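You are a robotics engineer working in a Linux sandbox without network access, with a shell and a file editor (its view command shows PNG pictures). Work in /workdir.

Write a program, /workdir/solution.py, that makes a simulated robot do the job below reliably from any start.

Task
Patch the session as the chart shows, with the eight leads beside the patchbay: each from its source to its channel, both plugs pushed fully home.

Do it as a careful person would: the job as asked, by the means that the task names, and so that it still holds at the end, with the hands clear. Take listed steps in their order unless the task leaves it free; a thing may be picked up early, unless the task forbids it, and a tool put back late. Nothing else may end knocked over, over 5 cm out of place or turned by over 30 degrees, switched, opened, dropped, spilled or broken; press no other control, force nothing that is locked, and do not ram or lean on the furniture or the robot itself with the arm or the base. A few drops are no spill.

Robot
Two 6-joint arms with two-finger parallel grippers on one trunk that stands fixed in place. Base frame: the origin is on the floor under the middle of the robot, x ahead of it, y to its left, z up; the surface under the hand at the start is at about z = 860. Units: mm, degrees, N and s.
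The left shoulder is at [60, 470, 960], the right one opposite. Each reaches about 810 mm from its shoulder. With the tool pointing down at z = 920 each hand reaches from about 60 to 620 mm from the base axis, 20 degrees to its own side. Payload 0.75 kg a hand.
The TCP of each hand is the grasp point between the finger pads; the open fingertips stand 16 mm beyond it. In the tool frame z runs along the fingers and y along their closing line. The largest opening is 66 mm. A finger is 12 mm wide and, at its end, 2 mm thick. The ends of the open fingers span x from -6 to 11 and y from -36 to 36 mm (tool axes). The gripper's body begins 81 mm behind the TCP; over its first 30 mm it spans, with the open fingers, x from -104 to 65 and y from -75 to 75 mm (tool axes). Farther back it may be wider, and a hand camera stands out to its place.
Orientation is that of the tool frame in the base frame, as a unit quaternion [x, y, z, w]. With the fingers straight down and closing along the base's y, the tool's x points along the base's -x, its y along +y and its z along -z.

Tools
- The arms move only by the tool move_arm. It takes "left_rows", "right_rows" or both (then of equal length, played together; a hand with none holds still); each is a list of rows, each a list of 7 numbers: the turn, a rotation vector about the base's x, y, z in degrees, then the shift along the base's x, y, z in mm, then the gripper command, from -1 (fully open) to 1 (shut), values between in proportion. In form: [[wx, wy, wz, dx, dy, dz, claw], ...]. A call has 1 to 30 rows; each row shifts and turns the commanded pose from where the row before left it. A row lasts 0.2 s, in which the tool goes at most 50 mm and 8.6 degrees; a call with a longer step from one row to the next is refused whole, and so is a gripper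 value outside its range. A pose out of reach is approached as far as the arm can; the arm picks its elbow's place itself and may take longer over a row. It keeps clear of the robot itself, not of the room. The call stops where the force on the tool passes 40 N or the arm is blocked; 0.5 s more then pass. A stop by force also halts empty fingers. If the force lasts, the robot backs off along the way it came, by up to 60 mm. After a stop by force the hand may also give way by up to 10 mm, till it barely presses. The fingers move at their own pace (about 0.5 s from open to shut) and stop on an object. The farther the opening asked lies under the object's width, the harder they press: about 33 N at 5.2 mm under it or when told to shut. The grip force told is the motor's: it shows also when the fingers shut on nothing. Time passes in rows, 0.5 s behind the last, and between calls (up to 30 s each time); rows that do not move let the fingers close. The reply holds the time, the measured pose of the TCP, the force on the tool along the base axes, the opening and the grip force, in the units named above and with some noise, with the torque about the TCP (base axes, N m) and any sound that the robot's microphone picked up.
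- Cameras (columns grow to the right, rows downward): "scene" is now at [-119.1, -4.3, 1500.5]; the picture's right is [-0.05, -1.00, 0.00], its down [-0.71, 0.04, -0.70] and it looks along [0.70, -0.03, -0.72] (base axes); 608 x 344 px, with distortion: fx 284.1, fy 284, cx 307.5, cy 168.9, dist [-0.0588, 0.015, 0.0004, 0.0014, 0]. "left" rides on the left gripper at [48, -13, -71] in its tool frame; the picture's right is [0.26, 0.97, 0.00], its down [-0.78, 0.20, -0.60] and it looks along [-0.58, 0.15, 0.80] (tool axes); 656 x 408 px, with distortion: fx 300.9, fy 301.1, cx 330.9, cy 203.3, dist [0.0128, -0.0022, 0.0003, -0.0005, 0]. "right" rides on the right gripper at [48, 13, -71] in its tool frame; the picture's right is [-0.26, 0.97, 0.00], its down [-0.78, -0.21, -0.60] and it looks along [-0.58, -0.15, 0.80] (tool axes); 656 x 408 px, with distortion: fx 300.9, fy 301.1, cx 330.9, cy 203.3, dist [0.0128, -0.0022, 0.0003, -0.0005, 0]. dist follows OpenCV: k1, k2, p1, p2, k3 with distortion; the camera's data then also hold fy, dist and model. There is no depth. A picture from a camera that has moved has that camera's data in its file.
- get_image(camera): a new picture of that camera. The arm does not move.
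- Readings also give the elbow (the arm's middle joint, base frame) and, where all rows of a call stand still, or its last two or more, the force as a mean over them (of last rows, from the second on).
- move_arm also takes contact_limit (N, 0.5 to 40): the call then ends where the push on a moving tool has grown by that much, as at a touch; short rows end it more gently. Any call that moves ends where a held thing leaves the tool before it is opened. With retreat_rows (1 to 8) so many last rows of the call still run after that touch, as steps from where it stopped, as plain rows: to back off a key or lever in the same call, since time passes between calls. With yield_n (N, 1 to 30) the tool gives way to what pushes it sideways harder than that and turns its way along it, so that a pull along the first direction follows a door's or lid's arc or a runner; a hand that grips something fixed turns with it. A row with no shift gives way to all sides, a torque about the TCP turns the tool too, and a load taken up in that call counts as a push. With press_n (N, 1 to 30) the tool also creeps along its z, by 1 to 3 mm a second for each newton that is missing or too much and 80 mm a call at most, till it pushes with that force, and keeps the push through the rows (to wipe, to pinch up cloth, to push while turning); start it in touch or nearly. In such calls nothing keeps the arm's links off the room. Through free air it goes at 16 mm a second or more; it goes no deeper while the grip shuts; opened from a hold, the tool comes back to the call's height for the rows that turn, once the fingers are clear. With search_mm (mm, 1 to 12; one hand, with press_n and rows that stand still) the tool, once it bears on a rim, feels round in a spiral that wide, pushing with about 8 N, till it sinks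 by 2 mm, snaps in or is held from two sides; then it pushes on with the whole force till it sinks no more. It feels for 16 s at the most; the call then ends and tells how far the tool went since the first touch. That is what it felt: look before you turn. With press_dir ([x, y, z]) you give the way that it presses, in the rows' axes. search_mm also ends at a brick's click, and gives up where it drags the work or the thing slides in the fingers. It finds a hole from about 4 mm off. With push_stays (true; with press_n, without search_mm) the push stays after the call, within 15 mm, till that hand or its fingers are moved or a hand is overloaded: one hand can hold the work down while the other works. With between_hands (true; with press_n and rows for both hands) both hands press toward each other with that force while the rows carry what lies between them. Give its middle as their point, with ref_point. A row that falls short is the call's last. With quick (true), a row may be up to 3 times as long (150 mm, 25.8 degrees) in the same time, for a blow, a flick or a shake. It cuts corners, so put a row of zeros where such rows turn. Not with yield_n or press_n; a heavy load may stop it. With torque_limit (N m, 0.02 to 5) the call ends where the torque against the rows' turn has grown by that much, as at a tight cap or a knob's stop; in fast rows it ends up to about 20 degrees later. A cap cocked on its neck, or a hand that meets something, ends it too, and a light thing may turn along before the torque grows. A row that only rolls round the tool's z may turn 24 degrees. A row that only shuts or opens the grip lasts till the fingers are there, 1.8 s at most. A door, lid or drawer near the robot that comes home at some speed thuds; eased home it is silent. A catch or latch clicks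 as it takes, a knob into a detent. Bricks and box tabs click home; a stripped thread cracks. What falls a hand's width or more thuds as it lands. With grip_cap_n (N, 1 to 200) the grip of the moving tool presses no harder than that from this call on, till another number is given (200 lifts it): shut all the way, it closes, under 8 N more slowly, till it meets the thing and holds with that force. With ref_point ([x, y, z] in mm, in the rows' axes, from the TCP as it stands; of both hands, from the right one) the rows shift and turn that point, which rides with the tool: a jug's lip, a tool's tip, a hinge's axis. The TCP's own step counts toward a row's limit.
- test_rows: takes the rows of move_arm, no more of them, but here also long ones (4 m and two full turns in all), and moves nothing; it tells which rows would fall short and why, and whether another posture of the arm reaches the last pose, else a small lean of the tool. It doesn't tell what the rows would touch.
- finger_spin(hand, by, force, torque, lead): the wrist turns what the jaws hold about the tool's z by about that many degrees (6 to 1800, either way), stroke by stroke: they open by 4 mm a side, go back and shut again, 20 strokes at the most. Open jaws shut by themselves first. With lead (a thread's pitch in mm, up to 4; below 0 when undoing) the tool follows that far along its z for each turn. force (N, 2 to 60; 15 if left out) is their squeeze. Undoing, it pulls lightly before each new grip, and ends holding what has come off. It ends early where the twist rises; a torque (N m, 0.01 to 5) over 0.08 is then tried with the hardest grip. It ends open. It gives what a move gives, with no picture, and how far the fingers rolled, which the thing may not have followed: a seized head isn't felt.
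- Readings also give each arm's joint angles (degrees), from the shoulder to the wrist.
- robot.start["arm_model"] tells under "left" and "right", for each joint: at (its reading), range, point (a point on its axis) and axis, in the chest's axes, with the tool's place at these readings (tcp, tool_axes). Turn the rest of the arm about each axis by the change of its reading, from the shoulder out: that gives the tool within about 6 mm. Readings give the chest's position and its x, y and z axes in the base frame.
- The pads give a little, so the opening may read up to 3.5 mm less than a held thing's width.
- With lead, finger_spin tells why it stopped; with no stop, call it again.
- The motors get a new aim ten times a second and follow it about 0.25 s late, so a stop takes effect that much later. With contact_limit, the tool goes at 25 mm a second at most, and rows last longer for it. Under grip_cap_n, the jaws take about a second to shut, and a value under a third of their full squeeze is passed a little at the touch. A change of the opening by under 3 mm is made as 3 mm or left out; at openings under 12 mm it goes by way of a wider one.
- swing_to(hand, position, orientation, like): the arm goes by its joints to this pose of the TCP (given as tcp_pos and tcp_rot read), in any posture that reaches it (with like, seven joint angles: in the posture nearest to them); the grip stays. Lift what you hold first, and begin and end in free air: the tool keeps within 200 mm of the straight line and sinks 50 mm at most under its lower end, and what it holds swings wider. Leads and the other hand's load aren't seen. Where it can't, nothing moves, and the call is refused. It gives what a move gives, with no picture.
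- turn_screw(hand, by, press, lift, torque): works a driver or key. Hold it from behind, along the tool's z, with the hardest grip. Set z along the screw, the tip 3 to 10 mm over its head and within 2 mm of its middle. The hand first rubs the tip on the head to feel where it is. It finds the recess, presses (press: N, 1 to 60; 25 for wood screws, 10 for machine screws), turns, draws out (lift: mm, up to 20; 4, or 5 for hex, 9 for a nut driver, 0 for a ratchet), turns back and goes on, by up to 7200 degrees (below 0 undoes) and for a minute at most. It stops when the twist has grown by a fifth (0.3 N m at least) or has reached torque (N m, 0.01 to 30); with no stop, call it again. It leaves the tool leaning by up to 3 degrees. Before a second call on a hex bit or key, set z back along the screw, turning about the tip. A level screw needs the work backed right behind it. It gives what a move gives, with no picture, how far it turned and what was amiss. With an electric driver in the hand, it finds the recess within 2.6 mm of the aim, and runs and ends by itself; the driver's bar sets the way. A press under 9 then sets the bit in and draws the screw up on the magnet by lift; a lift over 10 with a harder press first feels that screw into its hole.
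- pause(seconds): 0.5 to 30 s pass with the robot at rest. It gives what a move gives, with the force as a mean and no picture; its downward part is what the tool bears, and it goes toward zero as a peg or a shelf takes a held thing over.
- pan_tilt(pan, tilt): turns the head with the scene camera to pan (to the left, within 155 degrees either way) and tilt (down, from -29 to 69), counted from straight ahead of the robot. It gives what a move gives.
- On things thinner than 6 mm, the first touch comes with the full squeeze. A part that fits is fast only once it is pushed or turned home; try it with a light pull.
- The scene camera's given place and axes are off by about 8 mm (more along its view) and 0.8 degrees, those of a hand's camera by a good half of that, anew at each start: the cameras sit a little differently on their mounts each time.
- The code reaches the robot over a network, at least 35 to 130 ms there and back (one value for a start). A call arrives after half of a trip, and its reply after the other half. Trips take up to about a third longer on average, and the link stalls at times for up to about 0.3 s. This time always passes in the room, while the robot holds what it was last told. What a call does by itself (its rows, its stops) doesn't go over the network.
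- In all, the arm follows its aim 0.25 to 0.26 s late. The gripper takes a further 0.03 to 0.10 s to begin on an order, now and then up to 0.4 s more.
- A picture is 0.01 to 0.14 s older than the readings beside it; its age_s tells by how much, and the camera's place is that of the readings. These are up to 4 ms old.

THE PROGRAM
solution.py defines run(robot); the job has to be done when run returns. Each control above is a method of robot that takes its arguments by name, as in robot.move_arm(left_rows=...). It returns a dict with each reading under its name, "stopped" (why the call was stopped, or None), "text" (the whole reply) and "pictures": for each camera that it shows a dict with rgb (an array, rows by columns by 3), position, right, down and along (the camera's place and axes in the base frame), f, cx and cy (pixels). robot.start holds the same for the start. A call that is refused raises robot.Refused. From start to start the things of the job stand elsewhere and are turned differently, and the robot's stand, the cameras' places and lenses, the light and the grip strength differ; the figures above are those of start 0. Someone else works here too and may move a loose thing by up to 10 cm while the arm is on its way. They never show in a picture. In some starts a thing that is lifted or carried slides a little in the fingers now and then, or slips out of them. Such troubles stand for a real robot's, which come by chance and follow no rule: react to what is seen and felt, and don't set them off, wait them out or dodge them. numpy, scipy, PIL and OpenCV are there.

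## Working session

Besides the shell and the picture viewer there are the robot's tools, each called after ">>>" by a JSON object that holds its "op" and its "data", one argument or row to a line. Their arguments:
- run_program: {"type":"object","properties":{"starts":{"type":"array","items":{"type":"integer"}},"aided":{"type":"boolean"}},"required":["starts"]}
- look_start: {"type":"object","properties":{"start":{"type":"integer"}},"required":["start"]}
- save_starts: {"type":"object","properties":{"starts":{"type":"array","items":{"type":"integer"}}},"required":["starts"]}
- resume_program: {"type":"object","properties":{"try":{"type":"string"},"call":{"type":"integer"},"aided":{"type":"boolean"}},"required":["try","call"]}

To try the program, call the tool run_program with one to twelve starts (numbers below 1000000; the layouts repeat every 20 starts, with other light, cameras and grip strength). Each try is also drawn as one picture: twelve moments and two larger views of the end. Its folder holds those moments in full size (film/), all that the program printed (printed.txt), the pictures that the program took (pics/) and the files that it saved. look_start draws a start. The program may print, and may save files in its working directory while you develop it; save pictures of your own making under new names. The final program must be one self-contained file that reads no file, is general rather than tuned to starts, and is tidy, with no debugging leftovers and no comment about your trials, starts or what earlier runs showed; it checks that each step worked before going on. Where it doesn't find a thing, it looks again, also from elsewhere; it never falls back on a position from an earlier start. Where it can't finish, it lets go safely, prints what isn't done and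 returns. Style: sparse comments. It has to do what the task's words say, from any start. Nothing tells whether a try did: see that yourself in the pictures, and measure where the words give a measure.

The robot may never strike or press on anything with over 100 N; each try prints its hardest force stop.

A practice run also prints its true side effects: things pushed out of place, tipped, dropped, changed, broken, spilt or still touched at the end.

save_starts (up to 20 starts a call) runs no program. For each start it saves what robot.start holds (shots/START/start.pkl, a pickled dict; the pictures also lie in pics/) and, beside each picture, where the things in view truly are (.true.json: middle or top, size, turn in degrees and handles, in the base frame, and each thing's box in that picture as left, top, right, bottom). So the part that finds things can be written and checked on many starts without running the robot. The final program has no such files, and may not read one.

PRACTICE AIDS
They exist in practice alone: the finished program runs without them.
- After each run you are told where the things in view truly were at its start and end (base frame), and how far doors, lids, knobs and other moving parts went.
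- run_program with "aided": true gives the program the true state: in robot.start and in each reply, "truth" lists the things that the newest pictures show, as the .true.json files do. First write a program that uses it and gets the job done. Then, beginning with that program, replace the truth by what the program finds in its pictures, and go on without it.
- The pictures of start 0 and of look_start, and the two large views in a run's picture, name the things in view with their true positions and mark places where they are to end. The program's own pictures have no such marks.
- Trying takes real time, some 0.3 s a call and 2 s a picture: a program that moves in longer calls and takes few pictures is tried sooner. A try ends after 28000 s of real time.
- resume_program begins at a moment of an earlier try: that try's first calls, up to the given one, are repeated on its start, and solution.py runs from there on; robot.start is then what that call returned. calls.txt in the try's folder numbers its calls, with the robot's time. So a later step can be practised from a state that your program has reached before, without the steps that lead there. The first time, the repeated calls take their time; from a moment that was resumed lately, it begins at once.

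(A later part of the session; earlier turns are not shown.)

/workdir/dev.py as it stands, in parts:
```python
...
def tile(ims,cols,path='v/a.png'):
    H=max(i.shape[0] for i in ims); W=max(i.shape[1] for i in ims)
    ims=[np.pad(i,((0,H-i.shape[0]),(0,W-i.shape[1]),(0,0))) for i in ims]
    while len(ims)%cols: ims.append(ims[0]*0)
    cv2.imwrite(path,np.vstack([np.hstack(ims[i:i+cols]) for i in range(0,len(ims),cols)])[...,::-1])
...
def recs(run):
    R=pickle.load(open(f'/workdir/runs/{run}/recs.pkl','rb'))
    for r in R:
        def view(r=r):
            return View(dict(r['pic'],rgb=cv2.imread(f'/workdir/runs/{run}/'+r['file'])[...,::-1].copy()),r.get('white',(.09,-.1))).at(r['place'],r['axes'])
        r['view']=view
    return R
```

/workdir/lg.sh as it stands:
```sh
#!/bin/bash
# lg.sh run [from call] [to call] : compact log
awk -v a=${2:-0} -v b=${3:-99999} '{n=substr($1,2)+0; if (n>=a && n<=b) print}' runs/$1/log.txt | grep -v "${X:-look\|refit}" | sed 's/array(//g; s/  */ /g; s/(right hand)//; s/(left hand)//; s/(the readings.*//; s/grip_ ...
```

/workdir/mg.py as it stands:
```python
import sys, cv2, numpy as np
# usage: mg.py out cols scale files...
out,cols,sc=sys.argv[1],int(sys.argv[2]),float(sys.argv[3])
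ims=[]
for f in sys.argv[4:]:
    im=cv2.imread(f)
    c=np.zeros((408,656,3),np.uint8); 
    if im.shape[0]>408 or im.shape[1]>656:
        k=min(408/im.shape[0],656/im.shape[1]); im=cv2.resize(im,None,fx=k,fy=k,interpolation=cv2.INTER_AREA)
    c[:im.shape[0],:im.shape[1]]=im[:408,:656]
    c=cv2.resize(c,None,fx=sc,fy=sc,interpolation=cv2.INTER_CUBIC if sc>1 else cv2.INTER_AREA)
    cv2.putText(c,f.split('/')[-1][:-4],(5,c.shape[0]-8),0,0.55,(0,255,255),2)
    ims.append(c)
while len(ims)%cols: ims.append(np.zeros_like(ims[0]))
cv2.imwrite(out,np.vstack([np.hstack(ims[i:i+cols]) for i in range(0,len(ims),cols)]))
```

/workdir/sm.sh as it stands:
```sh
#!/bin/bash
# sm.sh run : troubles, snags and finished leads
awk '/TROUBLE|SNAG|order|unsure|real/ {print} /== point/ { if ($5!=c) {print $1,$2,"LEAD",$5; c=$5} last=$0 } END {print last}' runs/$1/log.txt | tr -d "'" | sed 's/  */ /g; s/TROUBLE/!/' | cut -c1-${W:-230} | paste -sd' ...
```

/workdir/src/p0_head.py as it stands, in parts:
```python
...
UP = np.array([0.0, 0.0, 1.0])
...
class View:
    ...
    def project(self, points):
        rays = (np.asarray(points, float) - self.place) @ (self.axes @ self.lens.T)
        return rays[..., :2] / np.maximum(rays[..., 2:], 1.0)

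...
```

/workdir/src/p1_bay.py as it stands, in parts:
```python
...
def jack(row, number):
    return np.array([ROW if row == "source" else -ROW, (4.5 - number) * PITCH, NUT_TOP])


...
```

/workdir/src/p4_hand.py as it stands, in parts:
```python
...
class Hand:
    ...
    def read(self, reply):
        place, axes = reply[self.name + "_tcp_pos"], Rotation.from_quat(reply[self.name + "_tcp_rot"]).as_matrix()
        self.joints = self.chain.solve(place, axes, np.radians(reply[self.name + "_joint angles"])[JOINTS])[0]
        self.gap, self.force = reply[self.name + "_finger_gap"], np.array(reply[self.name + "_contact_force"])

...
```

```bash
cd /workdir; ./sm.sh 016_start10; echo; ./sm.sh 016_start5; echo;  ./sm.sh 016_start13; for s in 2 5 10 13; do echo == $s; grep -h "pushed\|felt\|closed at" runs/016_start$s/log.txt | awk '/closed at/ {printf "\n%s gap %s:", $1, $NF} /pushed/ {gsub(/[\[\]]/," "); printf " %s(%s%s)", $6, $7, ($NF=="True"?"r":"")} /felt/ {printf " => %s", $5}' ; echo; done
```

```text
[21 34] order (blue, red, white, green, orange, pink, yellow, purple) {1: s1s2s3s4s5s6s7c1c2c3c4c5c6c7c8, -1: s4s5s6s7s8c3c4c5c6c7c8} [21 34] LEAD start [31 49] LEAD blue [146 187] ! the plug doesnt go home [187 226] LEAD red [280 340] ! the plug doesnt go home [307 365] ! the plug doesnt go home [340 401] LEAD white [423 503] LEAD green [522 616] ! the plug doesnt go home [549 638] ! the plug doesnt go home [597 684] SNAG 0 [600 689] SNAG 45 [604 696] ! the plug doesnt go home [632 728] ! the plug doesnt go home [659 758] LEAD orange [730 843] ! the plug doesnt go home [750 861] SNAG 0 [777 893] LEAD pink [867 1001] LEAD yellow [960 1110] ! the plug doesnt go home [981 1132] LEAD purple [1010 1160] SNAG 0 [1013 1166] SNAG 45 [1013 1166] SNAG -45 [1027 1190] ! the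 arm was stopped [1030 1193] SNAG 0 [1030 1193] SNAG 45 [1038 1205] ! a plug is not where it was [1040 1208] SNAG 0 [1040 1208] SNAG 45 [1043 1213] SNAG -45 [1043 1213] SNAG 60  self.patch_all(order) [1070 1251] real 10248.99 [1064 1244] == point purple {c1: bl0, s2: bl0, s1: re0, c3: re0, s6: wh0, c4: wh0, s4: gr0, c2: gr0, s5: or0, c7: or0, s8: pi0, c6: pi0, s3: ye0, c5: ye0}

[21 36] order (red, orange, yellow, purple, blue, white, green, pink) {1: s1s2s3c1c2c3c4, -1: s1s2s3s4s5s6s7s8c1c2c3c4c5c6c7c8} [21 36] LEAD start [29 47] LEAD red [94 132] SNAG 0 [97 136] SNAG 45 [125 170] LEAD orange [173 234] SNAG 0 [264 334] ! the plug doesnt go home [295 365] LEAD yellow [408 491] ! a plug is not where it was [410 493] LEAD purple [465 570] SNAG 0 [468 575] SNAG 45 [468 575] SNAG -45 [470 581] SNAG 60 [470 581] SNAG -60 [473 583] ! the arm was stopped [568 685] LEAD blue [665 813] LEAD white [701 865] ! the plug cant be seen in the fingers [806 1009] LEAD green [887 1109] LEAD pink [960 1197] ! the plug doesnt go home [987 1220] ! the plug doesnt go home [1014 1243] ! the plug doesnt go home  self.patch_all(order) [1023 1250] real 9800.36 [1015 1243] == point pink {s1: re0, c3: re0, c7: or0, s5: or0, s3: ye0, c5: ye0, s7: pu0, c8: pu0, c1: bl0, s2: bl0, s6: wh0, c4: wh0, s4: gr0, c2: gr0, s8: pi13, c6: pi5}

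[21 33] order (orange, yellow, red, purple, blue, white, green, pink) {1: s1s2s3s4c1c2c3c4c5, -1: s1s2s3s4s5s6s7s8c1c2c3c4c5c6c7c8} [21 33] LEAD start [29 46] LEAD orange [82 119] ! the arm was stopped [166 210] LEAD yellow [243 306] ! the plug doesnt go home [259 321] SNAG 0 [304 374] SNAG 0 [307 380] SNAG 45 [307 380] SNAG -45 [311 388] ! the plug doesnt go home [358 462] SNAG 0 [358 462] SNAG 45 [361 467] SNAG -45 [361 467] SNAG 60 [365 475] ! the plug doesnt go home [394 508] LEAD red [433 575] ! the plug cant be seen in the fingers [484 668] SNAG 0 [529 720] ! no plug of the lead can be gripped [530 720] LEAD purple [532 723] ! no plug of the lead can be gripped [533 723] ! no plug of the lead can be gripped [534 723] ! no plug of the lead can be gripped [535 723] ! no plug of the lead can be gripped [536 723] ! no plug of the lead can be gripped [537 723] ! no plug of the lead can be gripped  self.patch_all(order)  note("log", "!", trouble) #DEV [537 723] real 4506.1 [537 723] == point purple {c7: or0, s5: or0, s3: ye0, c5: ye0, s1: re0, c3: re0}
== 2

== 5

[88 gap 6.4: 4.3(12) => True
[106 gap 6.2: 7.4(12) 1.3(18) => True
[225 gap 6.2: 15.9(12) 13.3(9r) 13.1(9) 2.7(16r) => True
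[243 gap 8.1: 12.(12) 12.1(2r) 12.2(10r) 11.9(14r) 11.9(17r) 11.8(15r) 11.8(16r) 11.8(13r) => False
[270 gap 6.2: 14.6(12) 14.2(8) 13.(9r) 10.4(15r) 1.9(15) => True
[374 gap 7.8: 12.3(12) 12.3(7) 10.4(12r) 2.6(20r) -0.1(28) => True
[396 gap 12.2: -2.9(12) => True
[521 gap 6.2: 15.2(12) 15.(8) 6.1(7r) 3.3(15) 2.6(23) 1.6(29) 0.6(32) => True
[545 gap 7.6: 15.2(12) 13.8(10) 3.3(15r) 0.3(23) => True
[637 gap 6.2: -0.1(12) => True
[650 gap 6.4: 2.9(12) => True
[757 gap 6.4: 12.1(12) 12.(8) 11.2(12r) 2.2(17r) -0.(25) -0.2(32) -0.3(32) -0.3(34) => False
[783 gap 6.0: 11.8(12) 11.4(10) 11.(10r) 4.6(15r) -0.1(23) => True
[859 gap 6.2: 3.8(12) => True
[872 gap 6.7: 0.5(12) => True
[939 gap 6.2: 7.5(12) 5.1(19) 4.9(17) 4.8(20) 4.5(25) 4.2(28) 2.2(32) 3.6(36) => False
[966 gap 6.4: 3.9(12) 4.1(14) 4.(17) 3.(22) 2.7(25) 2.5(27) 2.5(30) 3.8(33) => False
[993 gap 6.2: 5.6(12) 5.5(7) 5.4(13) 4.1(20) 3.1(24) 2.7(26) 2.(31) 1.9(31) => False
[1020 gap 6.2: 3.7(12)
== 10

[125 gap 6.4: 12.4(12) 12.3(2r) 12.3(10r) 12.3(16r) 12.3(13r) 12.2(14r) 12.3(13r) 12.1(15r) => False
[152 gap 6.1: 10.4(12) 9.8(10) 9.8(9r) 0.6(17r) => True
[170 gap 6.1: 2.4(12) => True
[244 gap 6.1: 15.1(12) 6.4(12) => True
[259 gap 7.5: 10.9(12) 10.3(12) 10.(15r) 9.9(22r) 9.8(27r) 9.8(22r) 9.7(24r) 9.8(20r) => False
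[286 gap 2.6: 12.4(12) 12.4(12) 12.4(14r) 12.4(17r) 12.4(17r) 12.3(16r) 12.3(17r) 12.3(16r) => False
[313 gap 6.1: 13.3(12) 13.(10r) 6.7(18r) 2.2(26) => True
[388 gap 6.1: 13.6(12) 13.5(12) 2.1(14r) => True
[404 gap 6.1: 15.8(12) 15.8(11) 4.8(14r) => True
[501 gap 6.4: 7.9(12) 5.9(12) 5.7(16) 5.2(21) 3.5(26) 2.3(29) 2.2(33) 3.2(33) => False
[528 gap 6.4: 6.(12) 6.1(10) 5.7(16) 3.7(23) 3.1(27) 1.6(33) 1.4(35) 1.4(36) => False
[555 gap 6.4: 7.6(12) 6.8(12) 6.7(12) 6.4(15) 3.5(19) 3.9(26) => True
[577 gap 1.7: 18.3(12) 18.3(12) 18.4(11r) 18.3(19r) 18.2(21r) 18.3(18r) 18.2(16r) 18.3(15r) => False
[611 gap 9.0: 10.2(12) 10.3(5r) 10.1(13r) 10.1(11r) 10.4(11r) 10.5(1r) 10.7(9r) 10.8(-1r) => False
[638 gap 6.1: 14.4(12) 14.3(11r) 3.2(19r) => True
[709 gap 6.1: 15.6(12) 14.6(12) 14.5(13r) 12.6(17r) 11.8(20r) 11.7(20r) 11.7(20r) 11.6(17r) => False
[736 gap 6.4: 14.6(12) 14.6(10r) 11.7(18r) 10.8(18) -0.1(16r) => True
[760 gap 6.4: 1.(12) => True
[830 gap 6.1: 14.9(12) 14.1(11r) 4.4(19r) => True
[846 gap 6.1: 13.4(12) 12.4(12r) 1.6(18r) => True
[919 gap 6.4: 11.3(12) 10.5(12) 10.5(12r) 0.3(18r) => True
[939 gap 6.1: 11.(12) 9.7(11) 9.6(13r) 9.1(21r) 8.2(24r) 8.3(24r) 8.1(24r) 6.4(27r) => False
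[966 gap 6.1: 1.8(12) => True
== 13

[131 gap 6.2: 13.4(12) 13.3(10r) 4.4(18r) 2.5(26) => True
[149 gap 6.2: 3.1(12) => True
[218 gap 11.8: 9.7(12) 9.3(12) 9.(13r) 0.3(20r) -6.(28) -7.9(32) -8.5(33) => False
[268 gap 6.5: 14.(12) 13.6(12) 2.6(17r) => True
[284 gap 6.2: 21.2(12) 21.2(12) 13.(15r) 10.8(15) 10.5(15) 10.3(12r) 10.1(20r) 10.(20r) => False
[338 gap 2.2: 17.1(12) 17.3(9r) 17.3(17r) 17.2(17r) 17.2(17r) 17.2(18r) 17.2(16r) 17.2(15r) => False
[373 gap 6.2: 12.3(12) 13.(12) 12.8(13r) 2.4(21r) => True
[494 gap 6.2: 7.6(12) 2.9(12) 0.5(19) => True
[511 gap 6.5: 3.3(12) => True
```

```bash
cd /workdir; cat dev.py; grep -h "standing" runs/016_start10/log.txt | sed -n 18,40p | cut -c1-150; grep -h "standing" runs/016_start5/log.txt | tail -9 | cut -c1-150
```

```text
import glob, json, pickle, time, sys
exec(''.join(open(f).read() for f in sorted(glob.glob('/workdir/src/p*.py'))))
def note(*a): pass
np.set_printoptions(precision=2, suppress=True, linewidth=200)
def load(png):
    j=json.load(open(png[:-4]+'.json')); j['rgb']=cv2.imread(png)[...,::-1].copy(); return j
def start(s): return pickle.load(open(f'/workdir/shots/{s}/start.pkl','rb'))
def logpics(run):
    out=[]
    for e in pickle.load(open(f'/workdir/runs/{run}/log.pkl','rb')):
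        if 'img' in e:
            e['pic']['rgb']=cv2.imread(f'/workdir/runs/{run}/'+e['img'])[...,::-1].copy(); out.append(e)
    return out
def tile(ims,cols,path='v/a.png'):
    H=max(i.shape[0] for i in ims); W=max(i.shape[1] for i in ims)
    ims=[np.pad(i,((0,H-i.shape[0]),(0,W-i.shape[1]),(0,0))) for i in ims]
    while len(ims)%cols: ims.append(ims[0]*0)
    cv2.imwrite(path,np.vstack([np.hstack(ims[i:i+cols]) for i in range(0,len(ims),cols)])[...,::-1])
def dot(im,u,c=(0,255,0),r=2): cv2.circle(im,(int(round(u[0]*16)),int(round(u[1]*16))),int(r*16),c,1,cv2.LINE_AA,4)
def draw_plug(im,v,m,a,k=1,c=(0,255,0),off=(0,0)):
    spots=plug_outline((m-v.place)@a>0,False)[0]; M=PlugMatcher.__new__(PlugMatcher); M.view=v
    for u in M.pixels(np.r_[m,a][None],spots[:len(spots)//2])[0]: dot(im,(u-off+.5)*k-.5,c,0.6)
def crop_plug(v,p,text='',size=(130,170),k=2,gamma=.7):
    u=np.round(v.project(p.middle+p.axis*12)); off=u-np.array(size)//2
    im=cv2.warpAffine(v.rgb,np.array([[k,0,(-off[0]+.5)*k-.5],[0,k,(-off[1]+.5)*k-.5]]),(int(size[0]*k),int(size[1]*k)),flags=cv2.INTER_CUBIC)
    im=(255*(im/255.)**gamma).astype(np.uint8); draw_plug(im,v,p.middle,p.axis,k,off=off); cv2.putText(im,text,(2,13),0,.45,(255,255,255),1); return im
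def recs(run):
    R=pickle.load(open(f'/workdir/runs/{run}/recs.pkl','rb'))
    for r in R:
        def view(r=r):
            return View(dict(r['pic'],rgb=cv2.imread(f'/workdir/runs/{run}/'+r['file'])[...,::-1].copy()),r.get('white',(.09,-.1))).at(r['place'],r['axes'])
        r['view']=view
    return R
[280 340]    standing red ('source', 1) [ 0.2 -0.3  9.1] [-0.2 -0. ] q 0.35 ([401.0, 161.0, 926.0], 1)
[283 342]    standing red ('source', 1) [ 1.  -0.2  8.3] [-0.7  0.3] q 0.26 ([401.0, 161.0, 926.0], 1)
[307 365]    standing red ('source', 1) [0.7 0.1 8.2] [-0.5 -0.6] q 0.44 ([401.0, 162.0, 926.0], 1)
[310 368]    standing red ('source', 1) [-0.1  0.1  9.4] [0.6 0.1] q 0.32 ([401.0, 162.0, 926.0], 1)
[326 383]    standing red ('source', 1) [ 0.2 -0.6 -1.3] [-0.7  0.4] q 0.3 ([401.0, 162.0, 916.0], 0)
[358 424]    standing white ('source', 6) [ 0.3 -0.4 12.3] [-0.3  0.4] q 0.37 None
[383 463]    standing white ('channel', 4) [-0.5 -0.1 13.9] [0.3 0.2] q 0.41 None
[385 465]    standing white ('channel', 4) [ 0.1  0.6 12.6] [-0.4 -1.1] q 0.45 None
[399 478]    standing white ('channel', 4) [ 0.1  0.5 -1.1] [-0.4 -1.4] q 0.43 None
[401 480]    standing white ('source', 6) [-0.9  0.3 14.1] [ 1.  -0.6] q 0.38 None
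[415 493]    standing white ('source', 6) [ 0.3  0.6 -1. ] [-1.6 -1.2] q 0.39 None
[441 528]    standing green ('channel', 7) [-0.1  0.1 12.2] [-0.1  0.2] q 0.5 ([344.0, -68.0, 929.0], 0)
[473 569]    standing green ('source', 4) [-0.7  1.  19.4] [ 0.6 -0.8] q 0.48 ([403.0, 48.0, 935.0], 1)
[477 576]    standing green ('channel', 7) [ 0.2 -1.2 11.8] [-0.5  1.3] q 0.54 ([344.0, -68.0, 929.0], 1)
[496 595]    standing green ('channel', 2) [ 0.8 -1.6 16.4] [-1.   1.9] q 0.46 ([341.0, 122.0, 934.0], 1)
[498 596]    standing green ('channel', 2) [-0.2 -1.2 17.4] [0.7 1. ] q 0.52 ([341.0, 122.0, 934.0], 1)
[522 616]    standing green ('channel', 2) [-0.3  0.   4.4] [ 0.3 -0.7] q 0.48 ([342.0, 123.0, 920.0], 0)
[525 618]    standing green ('channel', 2) [ 0.3 -0.3  3.3] [ 0.2 -0.2] q 0.47 ([342.0, 123.0, 920.0], 0)
[549 638]    standing green ('channel', 2) [-0.4 -1.6 15.5] [0.4 1.9] q 0.0 ([346.0, 114.0, 930.0], 1)
[552 642]    standing green ('channel', 2) [ 0.8 -0.4 14.7] [-0.9  0.3] q 0.32 ([346.0, 114.0, 930.0], 1)
[572 659]    standing green ('channel', 2) [ 0.7 -0.4  2.9] [-1.4  1.2] q 0.3 ([346.0, 114.0, 920.0], 1)
[574 662]    standing green ('source', 4) [ 1.7  0.4 19.8] [-1.4 -1.4] q 0.4 ([407.0, 39.0, 936.0], 2)
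[604 696]    standing green ('source', 4) [0.  0.  7.7] [-0. -0.] q 0.0 ([407.0, 39.0, 928.0], 1)
[934 1176]    standing pink ('channel', 6) [-0.4  0.4 11.8] [ 0.2 -0.5] q 0.48 None
[936 1177]    standing pink ('channel', 6) [-0.5  0.3 11.8] [ 0.1 -0.2] q 0.5 None
[960 1197]    standing pink ('channel', 6) [-0.  -0.   3.1] [-0.5  0.5] q 0.45 None
[963 1200]    standing pink ('channel', 6) [-0.4  0.9  1.7] [-1.3 -1.4] q 0.41 None
[987 1220]    standing pink ('channel', 6) [-0.2 -0.2  3.2] [-0.5  0.4] q 0.46 None
[990 1223]    standing pink ('channel', 6) [-0.5 -0.3  3.4] [0.4 0.7] q 0.41 None
[1014 1243]    standing pink ('channel', 6) [-1.1 -0.7  4.6] [2.4 1.2] q 0.47 None
[1017 1245]    standing pink ('channel', 6) [ 0.2 -0.3  2.1] [-0.9  0.1] q 0.44 None
    return self.press(colour) if set(standing) == set(goals_of(colour)) else self.shift(colour)
```

```bash
cd /workdir; cat > t23.py <<'E'
exec(open('dev.py').read())
ims=[]
for run,ns in (('016_start13',(213,237,239,263)),('016_start10',(498,522,525,572)),('016_start5',(936,960,987,1014))):
    R=recs(run)
    for n in ns:
        r=[r for r in R if r['kind']=='standing' and int(r['file'][3:7])==n][0]
        v=r['view'](); u=np.round(v.project(jack(*r['key'])+UP*20)); size=(150,150);k=3; off=u-np.array(size)//2
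        im=cv2.warpAffine(v.rgb,np.array([[k,0,(-off[0]+.5)*k-.5],[0,k,(-off[1]+.5)*k-.5]]),(size[0]*k,size[1]*k),flags=cv2.INTER_CUBIC)
        im=(255*(im/255.)**.7).astype(np.uint8); cv2.putText(im,f'{run[-2:]} {n}',(2,15),0,.6,(255,255,0),2); ims.append(im)
tile(ims,4)
E
python3 t23.py
```

```text
(no output)
```

View /workdir/v/a.png

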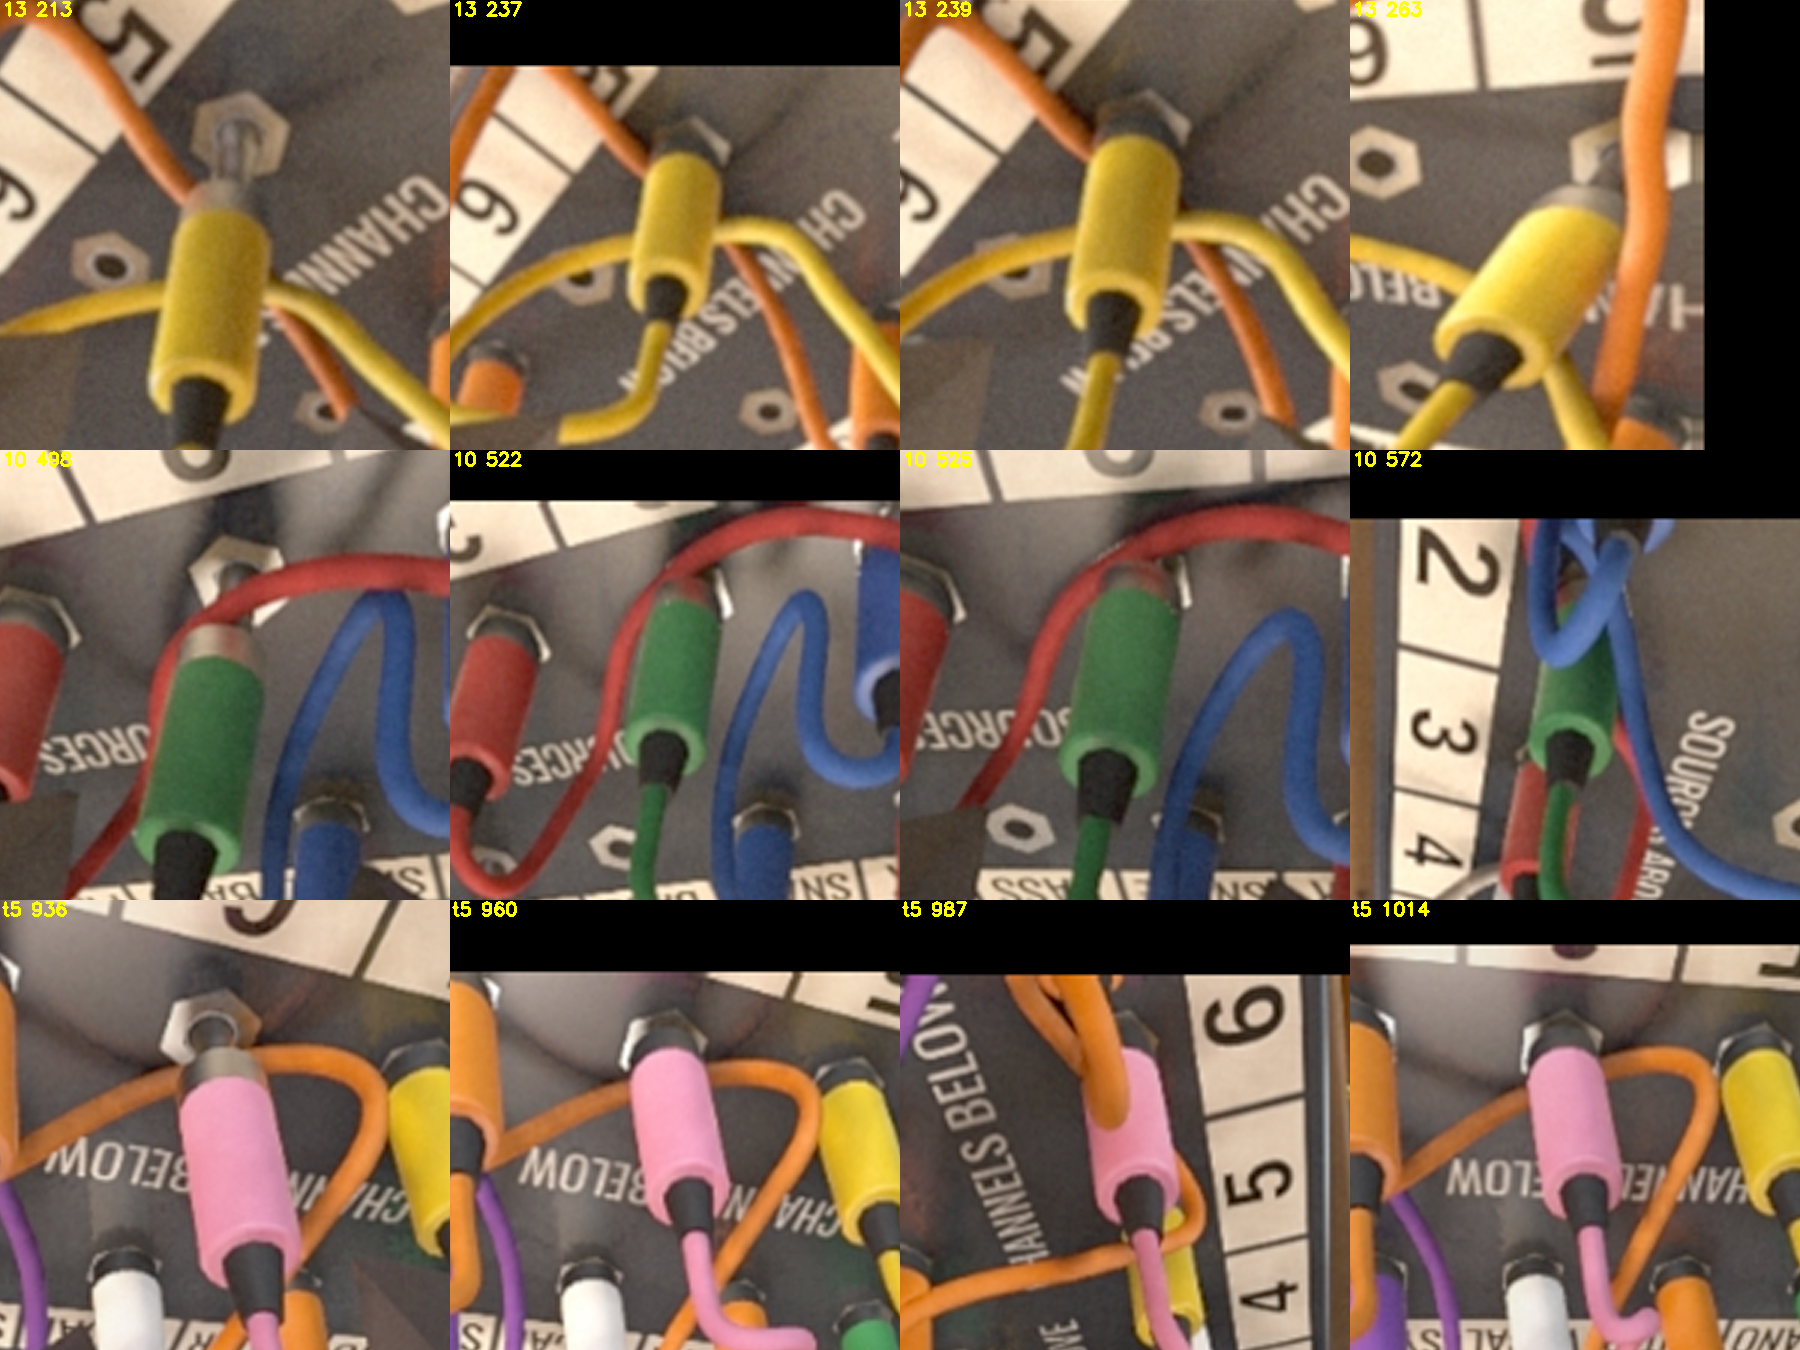

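```bash
cd /workdir; ls runs | tr '\n' ' '; echo; grep -l "press_n" runs/*/log.txt runs/*/printed.txt 2>/dev/null | tr '\n' ' '; echo; grep -h "press_n" runs/*/log.txt 2>/dev/null | sed 's/  */ /g' | cut -c1-200 | head -40; grep -n "def insert" -A45 src_014/p6_job.py 2>/dev/null | head -90
```

```text
002_start1 003_start0 004_start0 004_start20 005_start0 006_start0 007_start1 007_start14 007_start16 007_start17 007_start18 007_start19 007_start3 007_start4 007_start6 007_start7 007_start8 007_start9 008_start0 009_start0 009_start1 009_start3 009_start8 010_start0 010_start1 010_start12 010_start17 011_start0 011_start1 011_start12 011_start3 012_start0 012_start1 012_start12 012_start3 013_start0 013_start1 013_start7 013_start8 014_start0 014_start1 014_start7 014_start8 015_start10 015_start11 015_start2 015_start5 016_start10 016_start13 016_start2 016_start5 
runs/011_start0/log.txt runs/011_start1/log.txt 
[45 67] mv l 3 {'press_n': 10, 'search_mm': 6} [373.6 184.8 952.2] F [ 0.2 -1. 1.2] gap 11.9 33.1 stopped in row 3 (left hand): it sank and bears again, or is held from two sides; the commanded pose i
[47 70] mv l 12 {'press_n': 18, 'yield_n': 2} [375.4 184.4 951.2] F [-6.4 4.7 21.3] gap 11.5 33.5 
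[48 73] mv l 12 {'press_n': 24, 'yield_n': 2} [375.8 184.6 950.7] F [-9.9 8.1 29.2] gap 11.9 33.6 
[49 76] mv l 12 {'press_n': 30, 'yield_n': 2} [376.5 184.3 949.1] F [-10.1 9.6 35. ] gap 11.9 33.0 
[80 119] mv l 3 {'press_n': 10, 'search_mm': 6} [321.7 105.2 943.2] F [0.6 0.8 1.8] gap 11.9 32.9 stopped in row 3 (left hand): it sank and bears again, or is held from two sides; the commanded pose i
[82 123] mv l 12 {'press_n': 18, 'yield_n': 2} [322.8 104.9 939.7] F [-5.7 9.2 21.1] gap 11.5 32.7 snap 
[45 74] mv l 3 {'press_n': 10, 'search_mm': 6} [349.9 120.6 925.1] F [-1.7 2. 4. ] gap 11.8 33.3 stopped in row 3 (left hand): it sank and bears again, or is held from two sides; the commanded pose is
[47 78] mv l 12 {'press_n': 18, 'yield_n': 2} [350.6 118.7 923.7] F [-5.5 4.5 17.2] gap 11.8 33.3 
[48 79] mv l 12 {'press_n': 24, 'yield_n': 2} [350.7 118.6 924.9] F [-1.6 0.9 2.5] gap 11.8 33.4 stopped in row 4 (left hand): the force on the tool passed its limit at 40 N (the readings are from aft
[49 82] mv l 12 {'press_n': 30, 'yield_n': 2} [351.1 117.7 925.8] F [1.4 0.6 0.4] gap 11.8 32.9 stopped in row 11 (left hand): the force on the tool passed its limit at 40 N (the readings are from aft
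241:    def insert(self, hand, colour, key):
242-        target, bearing = jack(*key), self.stance(hand, key, hand.held)
243-        if bearing is None:
244-            self.reach[key] = self.reach[key] - {hand.side}
245-            raise Trouble("a jack is out of reach")
246-
247-        def at(z):
248-            return poised(hand.held, bearing, target + UP * z)
249-
250-        self.carry(hand, target + UP * 24, bearing)
251-        self.inspect(hand, colour, 3, 6)
252-        if not 10 < hand_angle(hand.held) < 42:
253-            raise Trouble("the plug sits askew in the fingers")
254-        hand.go(at(9), pace=10)
255-        for _ in range(9):
256-            held = held_plug(hand.look().within(*hand.pose()), colour, hand.held, 2, 4)
257-            note("log", "   refit", tip_of(held) - tip_of(hand.held), held.quality, hand.marks)  #DEV
258-            if held.quality > 0.33 and np.linalg.norm(tip_of(held) - tip_of(hand.held)) > 1.8:
259-                hand.held = held
260-            off = hand.tip() - target
261-            note("tip", hand, colour, key)  #DEV
262-            if off[2] < -4 and np.linalg.norm(off[:2]) < 4:
263-                break
264-            if off[2] > 6 or np.linalg.norm(off[:2]) > 1.6:
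265-                hand.go(at(3.5), pace=10, touching=off[2] < 1)
266-            else:
267-                hand.go(at(-9), pace=7)
268-        else:
269-            raise Trouble("the plug doesn't enter")
270-        hand.heard = ""
271-        hand.go(at(-PARKED_DEPTH), pace=5, push=7, touching=True)
272-        hand.look()
273-        note("tip", hand, colour, key)  #DEV
274-        home = key in goals_of(colour) and self.press(hand, colour, key, at)
275-        hand.go(at(hand.tip()[2] - target[2]), touching=True)
276-        self.seated[key] = colour
277-        if home:
278-            self.home.add(key)
279-        self.let_go(hand, colour, key)
280-
281-    def press(self, hand, colour, key, at):
282-        """Pushes the plug home, harder each time; tells whether it got there."""
283-        push = 18
284-        for force in (27, 31, 34, 36, 37):
285-            depth = min(NUT_TOP - hand.tip()[2] + 7, HOME_DEPTH + 2)
286-            try:
```

```bash
cd /workdir; X="look\|refit\|tight\|route\|grasp\|pivot\|picked" W=150 ./lg.sh 016_start10 525 575 | cut -c1-140; grep -h "pop\|thud\|click" runs/01[3-6]*/log.txt | cut -c1-160 | head
```

```text
[525 618] standing green (C, 2) [ 0.3 -0.3 3.3] [ 0.2 -0.2] q 0.47 ([342.0, 123.0, 920.0], 0)
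[526 620] mv l 3 [329.4 124.6 979.9] F [-2.6 3. 2.9] gap 28.1 0.1 
[527 621] mv l 1 [336.3 122.3 970.7] F [-2.6 1.6 3.1] gap 28.1 0.0 
[528 622] mv l 1 [337. 122.3 970.6] F [-1. 0.6 3.1] gap 6.4 33.0 
[528 622] closed at [ 0.9 -0.5 3.9] gap 6.4
[529 623] mv l 2 [337.6 121.6 969.6] F [ 0.1 0.2 26.6] gap 6.1 32.9 
[530 623] pushed [ 1.7 -1.4 6. ] 12 [0. 0. 0.] False
[531 624] mv l 2 [337.4 121.8 969.6] F [ 2.5 -1.8 22.1] gap 6.1 33.1 
[532 624] pushed [ 1.5 -1.2 6.1] 10 [-1.2 1. 0. ] False
[533 625] mv l 2 [336.6 123.1 969.3] F [ 2.1 -0.7 24.3] gap 6.1 32.7 
[534 625] pushed [ 0.8 -0. 5.7] 16 [-2.3 1.8 0. ] False
[535 626] mv l 2 [336.4 123.2 967. ] F [ 2.2 -1.6 30. ] gap 6.1 33.1 
[536 626] pushed [0.7 0.2 3.7] 23 [-2.8 1.8 0. ] False
[537 628] mv l 2 [336.2 123.2 966.7] F [ 0.7 0.3 29.7] gap 6.4 32.8 
[538 628] pushed [0.7 0.2 3.1] 27 [-3.3 1.7 0. ] False
[539 629] mv l 2 [335.6 123.3 965.2] F [ 2.8 -0.4 35.5] gap 6.1 33.4 
[540 629] pushed [0.2 0.3 1.6] 33 [-3.8 1.5 0. ] False
[541 630] mv l 2 [335.6 123.4 965. ] F [ 4.1 -1.7 37.7] gap 6.1 33.0 
[542 630] pushed [0.2 0.3 1.4] 35 [-3.9 1.3 0. ] False
[543 631] mv l 2 [335.6 123.4 964.9] F [ 3.9 -2.3 39.8] gap 6.1 32.9 
[544 631] pushed [0.2 0.3 1.4] 36 [-4. 1. 0.] False
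[544 631] felt 1.43 False [ 3.9 -2.3 39.8]
[545 633] mv l 2 [343.5 117.7 977.3] F [ -8.4 11.3 -15.5] gap 6.7 32.6 
[546 634] mv l 1 [ 352.3 105.3 1007.9] F [-0.1 0.3 -5.8] gap 23.8 0.1 
[547 634] mv l 1 [ 349.9 110.5 1024.4] F [ 1. 0.4 -6.9] gap 23.8 0.0 
[548 638] mv l 6 {contact_limit: 7} [ 315.8 118.9 1071.2] F [ 0.9 0.1 -5.9] gap 23.8 0.0 
[549 638] standing green (C, 2) [-0.4 -1.6 15.5] [0.4 1.9] q 0.0 ([346.0, 114.0, 930.0], 1)
[549 638] TROUBLE the plug doesnt go home
[550 638] bay [380.8 15.2 910. ] 2.0 0.7 0.7
[550 638] == point green {c1: bl0, s2: bl0, s1: re0, c3: re0, s6: wh0, c4: wh0, s4: gr19, c2: gr2}
[551 642] mv l 13 [ 349.9 140.1 1008.3] F [ 1.6 -1.6 5.2] gap 27.8 0.0 
[552 642] standing green (C, 2) [ 0.8 -0.4 14.7] [-0.9 0.3] q 0.32 ([346.0, 114.0, 930.0], 1)
[553 643] mv l 3 [ 348.1 121. 1000.4] F [0.8 1.1 4.2] gap 27.8 0.1 
[554 644] mv l 1 [346.9 115. 991.4] F [ 2.1 -1. 5.3] gap 27.8 0.2 
[555 645] mv l 1 [347.3 114.7 991. ] F [ 2.8 -0.8 6.1] gap 6.4 33.3 
[555 645] closed at [ 0.7 -1.2 3.6] gap 6.4
[556 646] mv l 2 [348.6 115.8 980.1] F [ 3.5 -3.3 19.7] gap 6.4 33.1 
[557 646] pushed [0.1 2.2 7.6] 12 [0. 0. 0.] False
[558 647] mv l 2 [349.8 114.8 979. ] F [-2.5 8. 27.1] gap 6.4 31.9 
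[559 647] pushed [0.9 1.3 6.8] 12 [-0.1 -1.5 0. ] False
[560 649] mv l 2 [349.9 114.7 978.9] F [-1.6 8.7 26.4] gap 6.4 33.0 
[561 649] pushed [0.8 1.3 6.7] 12 [-0.7 -2.4 0. ] False
[562 650] mv l 2 [349.8 114.6 978.6] F [-6.2 12.5 25.8] gap 6.4 33.6 
[563 650] pushed [0.7 1.2 6.4] 15 [-1.3 -3.4 0. ] False
[564 652] mv l 2 [350. 113.8 975.9] F [-3. 6.8 29. ] gap 6.4 33.2 
[565 652] pushed [0.7 0.6 3.5] 19 [-1.8 -4. 0. ] False
[566 653] mv l 2 [350. 114.6 976.6] F [-0.6 1.2 3.4] gap 6.4 32.7 stopped in row 2 : the force on the tool passed its limit at 40 N 
[567 653] pushed [0.9 1.1 3.9] 26 [-2.2 -4. 0. ] False
[567 653] felt 3.92 True [-0.6 1.2 3.4]
[568 654] mv l 1 [350.1 114.6 976.7] F [ 5.2 -3.2 5. ] gap 6.4 33.5 
[569 655] mv l 1 [350.3 114.7 976.8] F [ 3.5 -2.3 3.1] gap 24.4 0.1 
[570 656] mv l 1 [348.1 122. 987. ] F [ 3. -2.6 -4. ] gap 24.4 0.1 
[571 659] mv l 7 {contact_limit: 7} [ 347.3 148.3 1045. ] F [ 0. -0.5 -5.8] gap 24.4 0.1 
[572 659] standing green (C, 2) [ 0.7 -0.4 2.9] [-1.4 1.2] q 0.3 ([346.0, 114.0, 920.0], 1)
[572 659] == point green {c1: bl0, s2: bl0, s1: re0, c3: re0, s6: wh0, c4: wh0, s4: gr19, c2: gr0}
[573 662] mv l 6 [ 405.1 64.6 1006.4] F [ 1.1 -1. 4.6] gap 28.4 0.0 
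[574 662] standing green (S, 4) [ 1.7 0.4 19.8] [-1.4 -1.4] q 0.4 ([407.0, 39.0, 936.0], 2)
[575 663] mv l 3 [ 404.7 48.9 1000.3] F [-8.7 9.1 -1.2] gap 28.1 0.0 
[193 235] mv l 2  [307.2 173.5 972.1] F [-0.9 -1.4 -5.1] gap 13.7 32.8  pop 
[349 462] mv l 2  [336.5 -88.1 970.8] F [-0.8 -0.4 -4.6] gap 11.8 32.7  pop 
```

```bash
cd /workdir; for s in 5 10 13; do echo == $s; grep -h -B2 "SNAG\|was stopped" runs/016_start$s/log.txt | grep -v "look\|^--\|tight" | sed 's/  */ /g' | cut -c1-95 | tr -d "'" | awk '!seen[$0]++'; done | head -120
```

```text
== 5
[93 128] mv l 1 [358.6 -35.9 976.1] F [ 7.8 -12.6 1.5] gap 24.4 0.1 
[94 132] mv l 7 {contact_limit: 7} [ 345.7 -12. 1033.4] F [ 2.8 -5. 3.1] gap 24.4 0.0 stopped
[94 132] SNAG 0
[96 135] mv l 1 [ 305.5 -50.3 1002.4] F [-0.3 -0.6 -5.1] gap 24.4 0.0 
[97 136] mv l 6 {contact_limit: 7} [ 306.6 -49.6 1012. ] F [-0.2 -0.4 3.7] gap 24.4 0.1 stopp
[97 136] SNAG 45
[172 232] mv l 2 [347.7 -70. 979.8] F [ 6.2 -12.9 -1.6] gap 23.7 0.1 
[173 234] mv l 6 {contact_limit: 7} [ 342.2 -65.5 1002. ] F [-3.9 8.6 -0.2] gap 23.7 0.1 stop
[173 234] SNAG 0
[464 566] mv l 2 [346.7 -66.5 975.6] F [ 9.4 -17.8 0.9] gap 23.7 0.0 
[465 570] mv l 7 {contact_limit: 7} [ 337.9 -40.7 1019.5] F [ 0.9 2.4 -0.8] gap 23.7 0.0 stop
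[465 570] SNAG 0
[467 573] mv l 2 [314.9 -95.8 987.2] F [ 14.3 -10.1 -12.4] gap 22.1 0.0 
[468 575] mv l 8 {contact_limit: 7} [320.4 -92. 989. ] F [ 2. -1.6 1.2] gap 23.5 0.1 stopped 
[468 575] SNAG 45
[468 575] SNAG -45
[469 579] mv l 19 [ 311.1 -104. 989.2] F [ 16.8 -14.2 -8.6] gap 22.5 0.2 
[470 581] mv l 2 [ 312.7 -101.3 990.1] F [ 1.9 -0.8 0.8] gap 23.7 0.1 stopped in row 2 (left ha
[470 581] SNAG 60
[470 581] SNAG -60
[472 582] mv l 3 [ 327.8 -75.3 1020.1] F [ 2.5 1.4 -19.4] gap 21.9 0.0 
[473 583] mv l 11 [ 325.6 -55.9 1013.5] F [-8.4 9.4 -1.3] gap 23.7 0.1 stopped in row 3 (left h
[473 583] TROUBLE the arm was stopped
== 10
[596 682] mv l 1 [408.1 43.8 999.5] F [ 7.6 -7.8 -1.9] gap 23.8 0.1 
[597 684] mv l 7 {contact_limit: 7} [ 404. 52.6 1014.8] F [ 2.2 -1.9 2.8] gap 23.8 0.0 stoppe
[597 684] SNAG 0
[599 687] mv l 1 [ 358.2 53.5 1027.6] F [ 8.2 -7.6 -1.5] gap 23.8 0.2 
[600 689] mv l 6 {contact_limit: 7} [ 357.2 63.4 1055.1] F [-0.7 -0.6 2.1] gap 23.8 0.0 stopp
[600 689] SNAG 45
[749 860] mv l 2 [336.1 -70.6 980.2] F [ 8.3 -16.9 -0.1] gap 24.1 0.0 
[750 861] mv l 7 {contact_limit: 7} [330. -67.7 993.9] F [-4.2 9.7 0.1] gap 24.1 0.0 stopped 
[750 861] SNAG 0
[1009 1159] mv l 2 [387.9 -69.1 976.4] F [ 8.9 -16.3 0.9] gap 23.8 0.0 
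[1010 1160] mv l 7 {contact_limit: 7} [386.4 -66.4 985.7] F [-9.7 19.1 -4.8] gap 23.8 0.0 sto
[1010 1160] SNAG 0
[1012 1163] mv l 1 [ 366.7 -97.3 1026.1] F [ 9.7 -14. -0.3] gap 23.8 0.1 
[1013 1166] mv l 5 {contact_limit: 7} [ 345.1 -88.6 1069.1] F [-5.2 5.9 0.4] gap 23.8 0.2 sto
[1013 1166] SNAG 45
[1013 1166] SNAG -45
[1026 1188] picked at [ 7.4 -2. 19.8]
[1027 1190] mv l 3 [433.3 163.2 967.1] F [ 0.8 -0.6 0.2] gap 0.0 25.2 stopped in row 3 (left ha
[1027 1190] TROUBLE the arm was stopped
[1029 1192] mv l 1 [430.6 159.7 979.1] F [-3.7 5. -5.4] gap 26.1 0.1 
[1030 1193] mv l 7 {contact_limit: 7} [430.2 156.3 991.2] F [ 8.4 -8.5 4.2] gap 26.1 0.1 stop
[1030 1193] SNAG 0
[1030 1193] SNAG 45
[1039 1206] mv l 1 [424.8 168.4 984.5] F [-3.9 4.1 -5.2] gap 66.1 0.1 
[1040 1208] mv l 7 {contact_limit: 7} [425.5 163.8 996.5] F [ 6. -5.8 4. ] gap 66.1 0.0 stopp
[1040 1208] SNAG 0
[1040 1208] SNAG 45
[1042 1211] mv l 1 [ 470. 175.3 1011.3] F [-0.6 -0.7 -6.4] gap 66.1 0.0 
[1043 1213] mv l 6 {contact_limit: 7} [ 466.7 160.1 1046.3] F [ 3.6 -7.7 3. ] gap 66.1 0.0 st
[1043 1213] SNAG -45
[1043 1213] SNAG 60
== 13
[81 118] mv l 2 [ 315.8 -59. 1048.2] F [ -1.3 15.9 -13.8] gap 23.2 0.1 
[82 119] mv l 8 [ 317.6 -11.1 1028.1] F [-2.9 6.9 -3.8] gap 23.9 0.0 stopped in row 4 (left han
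[82 119] TROUBLE the arm was stopped
[258 320] mv l 2 [319.1 -98.8 983.7] F [-2.8 12.1 -4.7] gap 23.9 0.2 
[259 321] mv l 6 {contact_limit: 7} [315.6 -97.7 990. ] F [-2.3 6.5 0.7] gap 23.9 0.1 stopped
[259 321] SNAG 0
[303 372] mv l 1 [388.1 -32.4 978.9] F [ 9.4 -16.3 1.4] gap 24.2 0.0 
[304 374] mv l 7 {contact_limit: 7} [382.8 -31.2 990.7] F [-2.8 3.6 1.3] gap 24.2 0.1 stopped
[304 374] SNAG 0
[306 379] mv l 3 [339.1 -79.5 987.8] F [ -7.6 20.6 -15.5] gap 26.7 7.6 
[307 380] mv l 7 {contact_limit: 7} [341.1 -77.9 987.4] F [-0.3 1. 0.6] gap 24.8 1.2 stopped 
[307 380] SNAG 45
[307 380] SNAG -45
[357 458] mv l 1 [350.4 -69.1 981.3] F [ 9.5 -16. 0.2] gap 24.2 0.0 
[358 462] mv l 7 {contact_limit: 7} [ 350.4 -41.7 1042.2] F [ 2.1 -2.8 3.5] gap 24.2 0.1 stop
[358 462] SNAG 0
[358 462] SNAG 45
[360 466] mv l 2 [ 402.7 -52.4 1011.9] F [-0.9 -0.3 -6.2] gap 24.2 0.1 
[361 467] mv l 6 {contact_limit: 7} [ 402.8 -51.2 1019.6] F [-3. 5.6 1.6] gap 24.2 0.0 stoppe
[361 467] SNAG -45
[361 467] SNAG 60
[483 664] mv l 2 [240.3 -56.8 977.8] F [ 3.6 -13.8 0.4] gap 23.6 0.0 
[484 668] mv l 7 {contact_limit: 7} [ 218. -39.7 1035.7] F [-0.7 0.2 1.1] gap 23.6 0.0 stoppe
[484 668] SNAG 0
```

```bash
cd /workdir; ls runs/016_start5/im | awk -F_ '$1>=430 && $1<=480' | tr '\n' ' '; cd runs; python3 ../mg.py /workdir/v/a.png 3 0.95 016_start13/im/0056_l.png 016_start13/im/0060_l.png 016_start13/im/0062_l.png 016_start13/im/0074_l.png 016_start13/im/0080_l.png 016_start13/im/0083_s.png 016_start13/im/0087_r.png 016_start13/im/0211_l.png 016_start13/im/0184_l.png
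```

```text
0431_l.png 0437_l.png 0439_l.png 0441_l.png 0446_l.png 0450_l.png 0452_l.png 0454_l.png 0456_l.png 0458_l.png 0460_l.png 0471_l.png 0474_s.png 0478_r.png 
```

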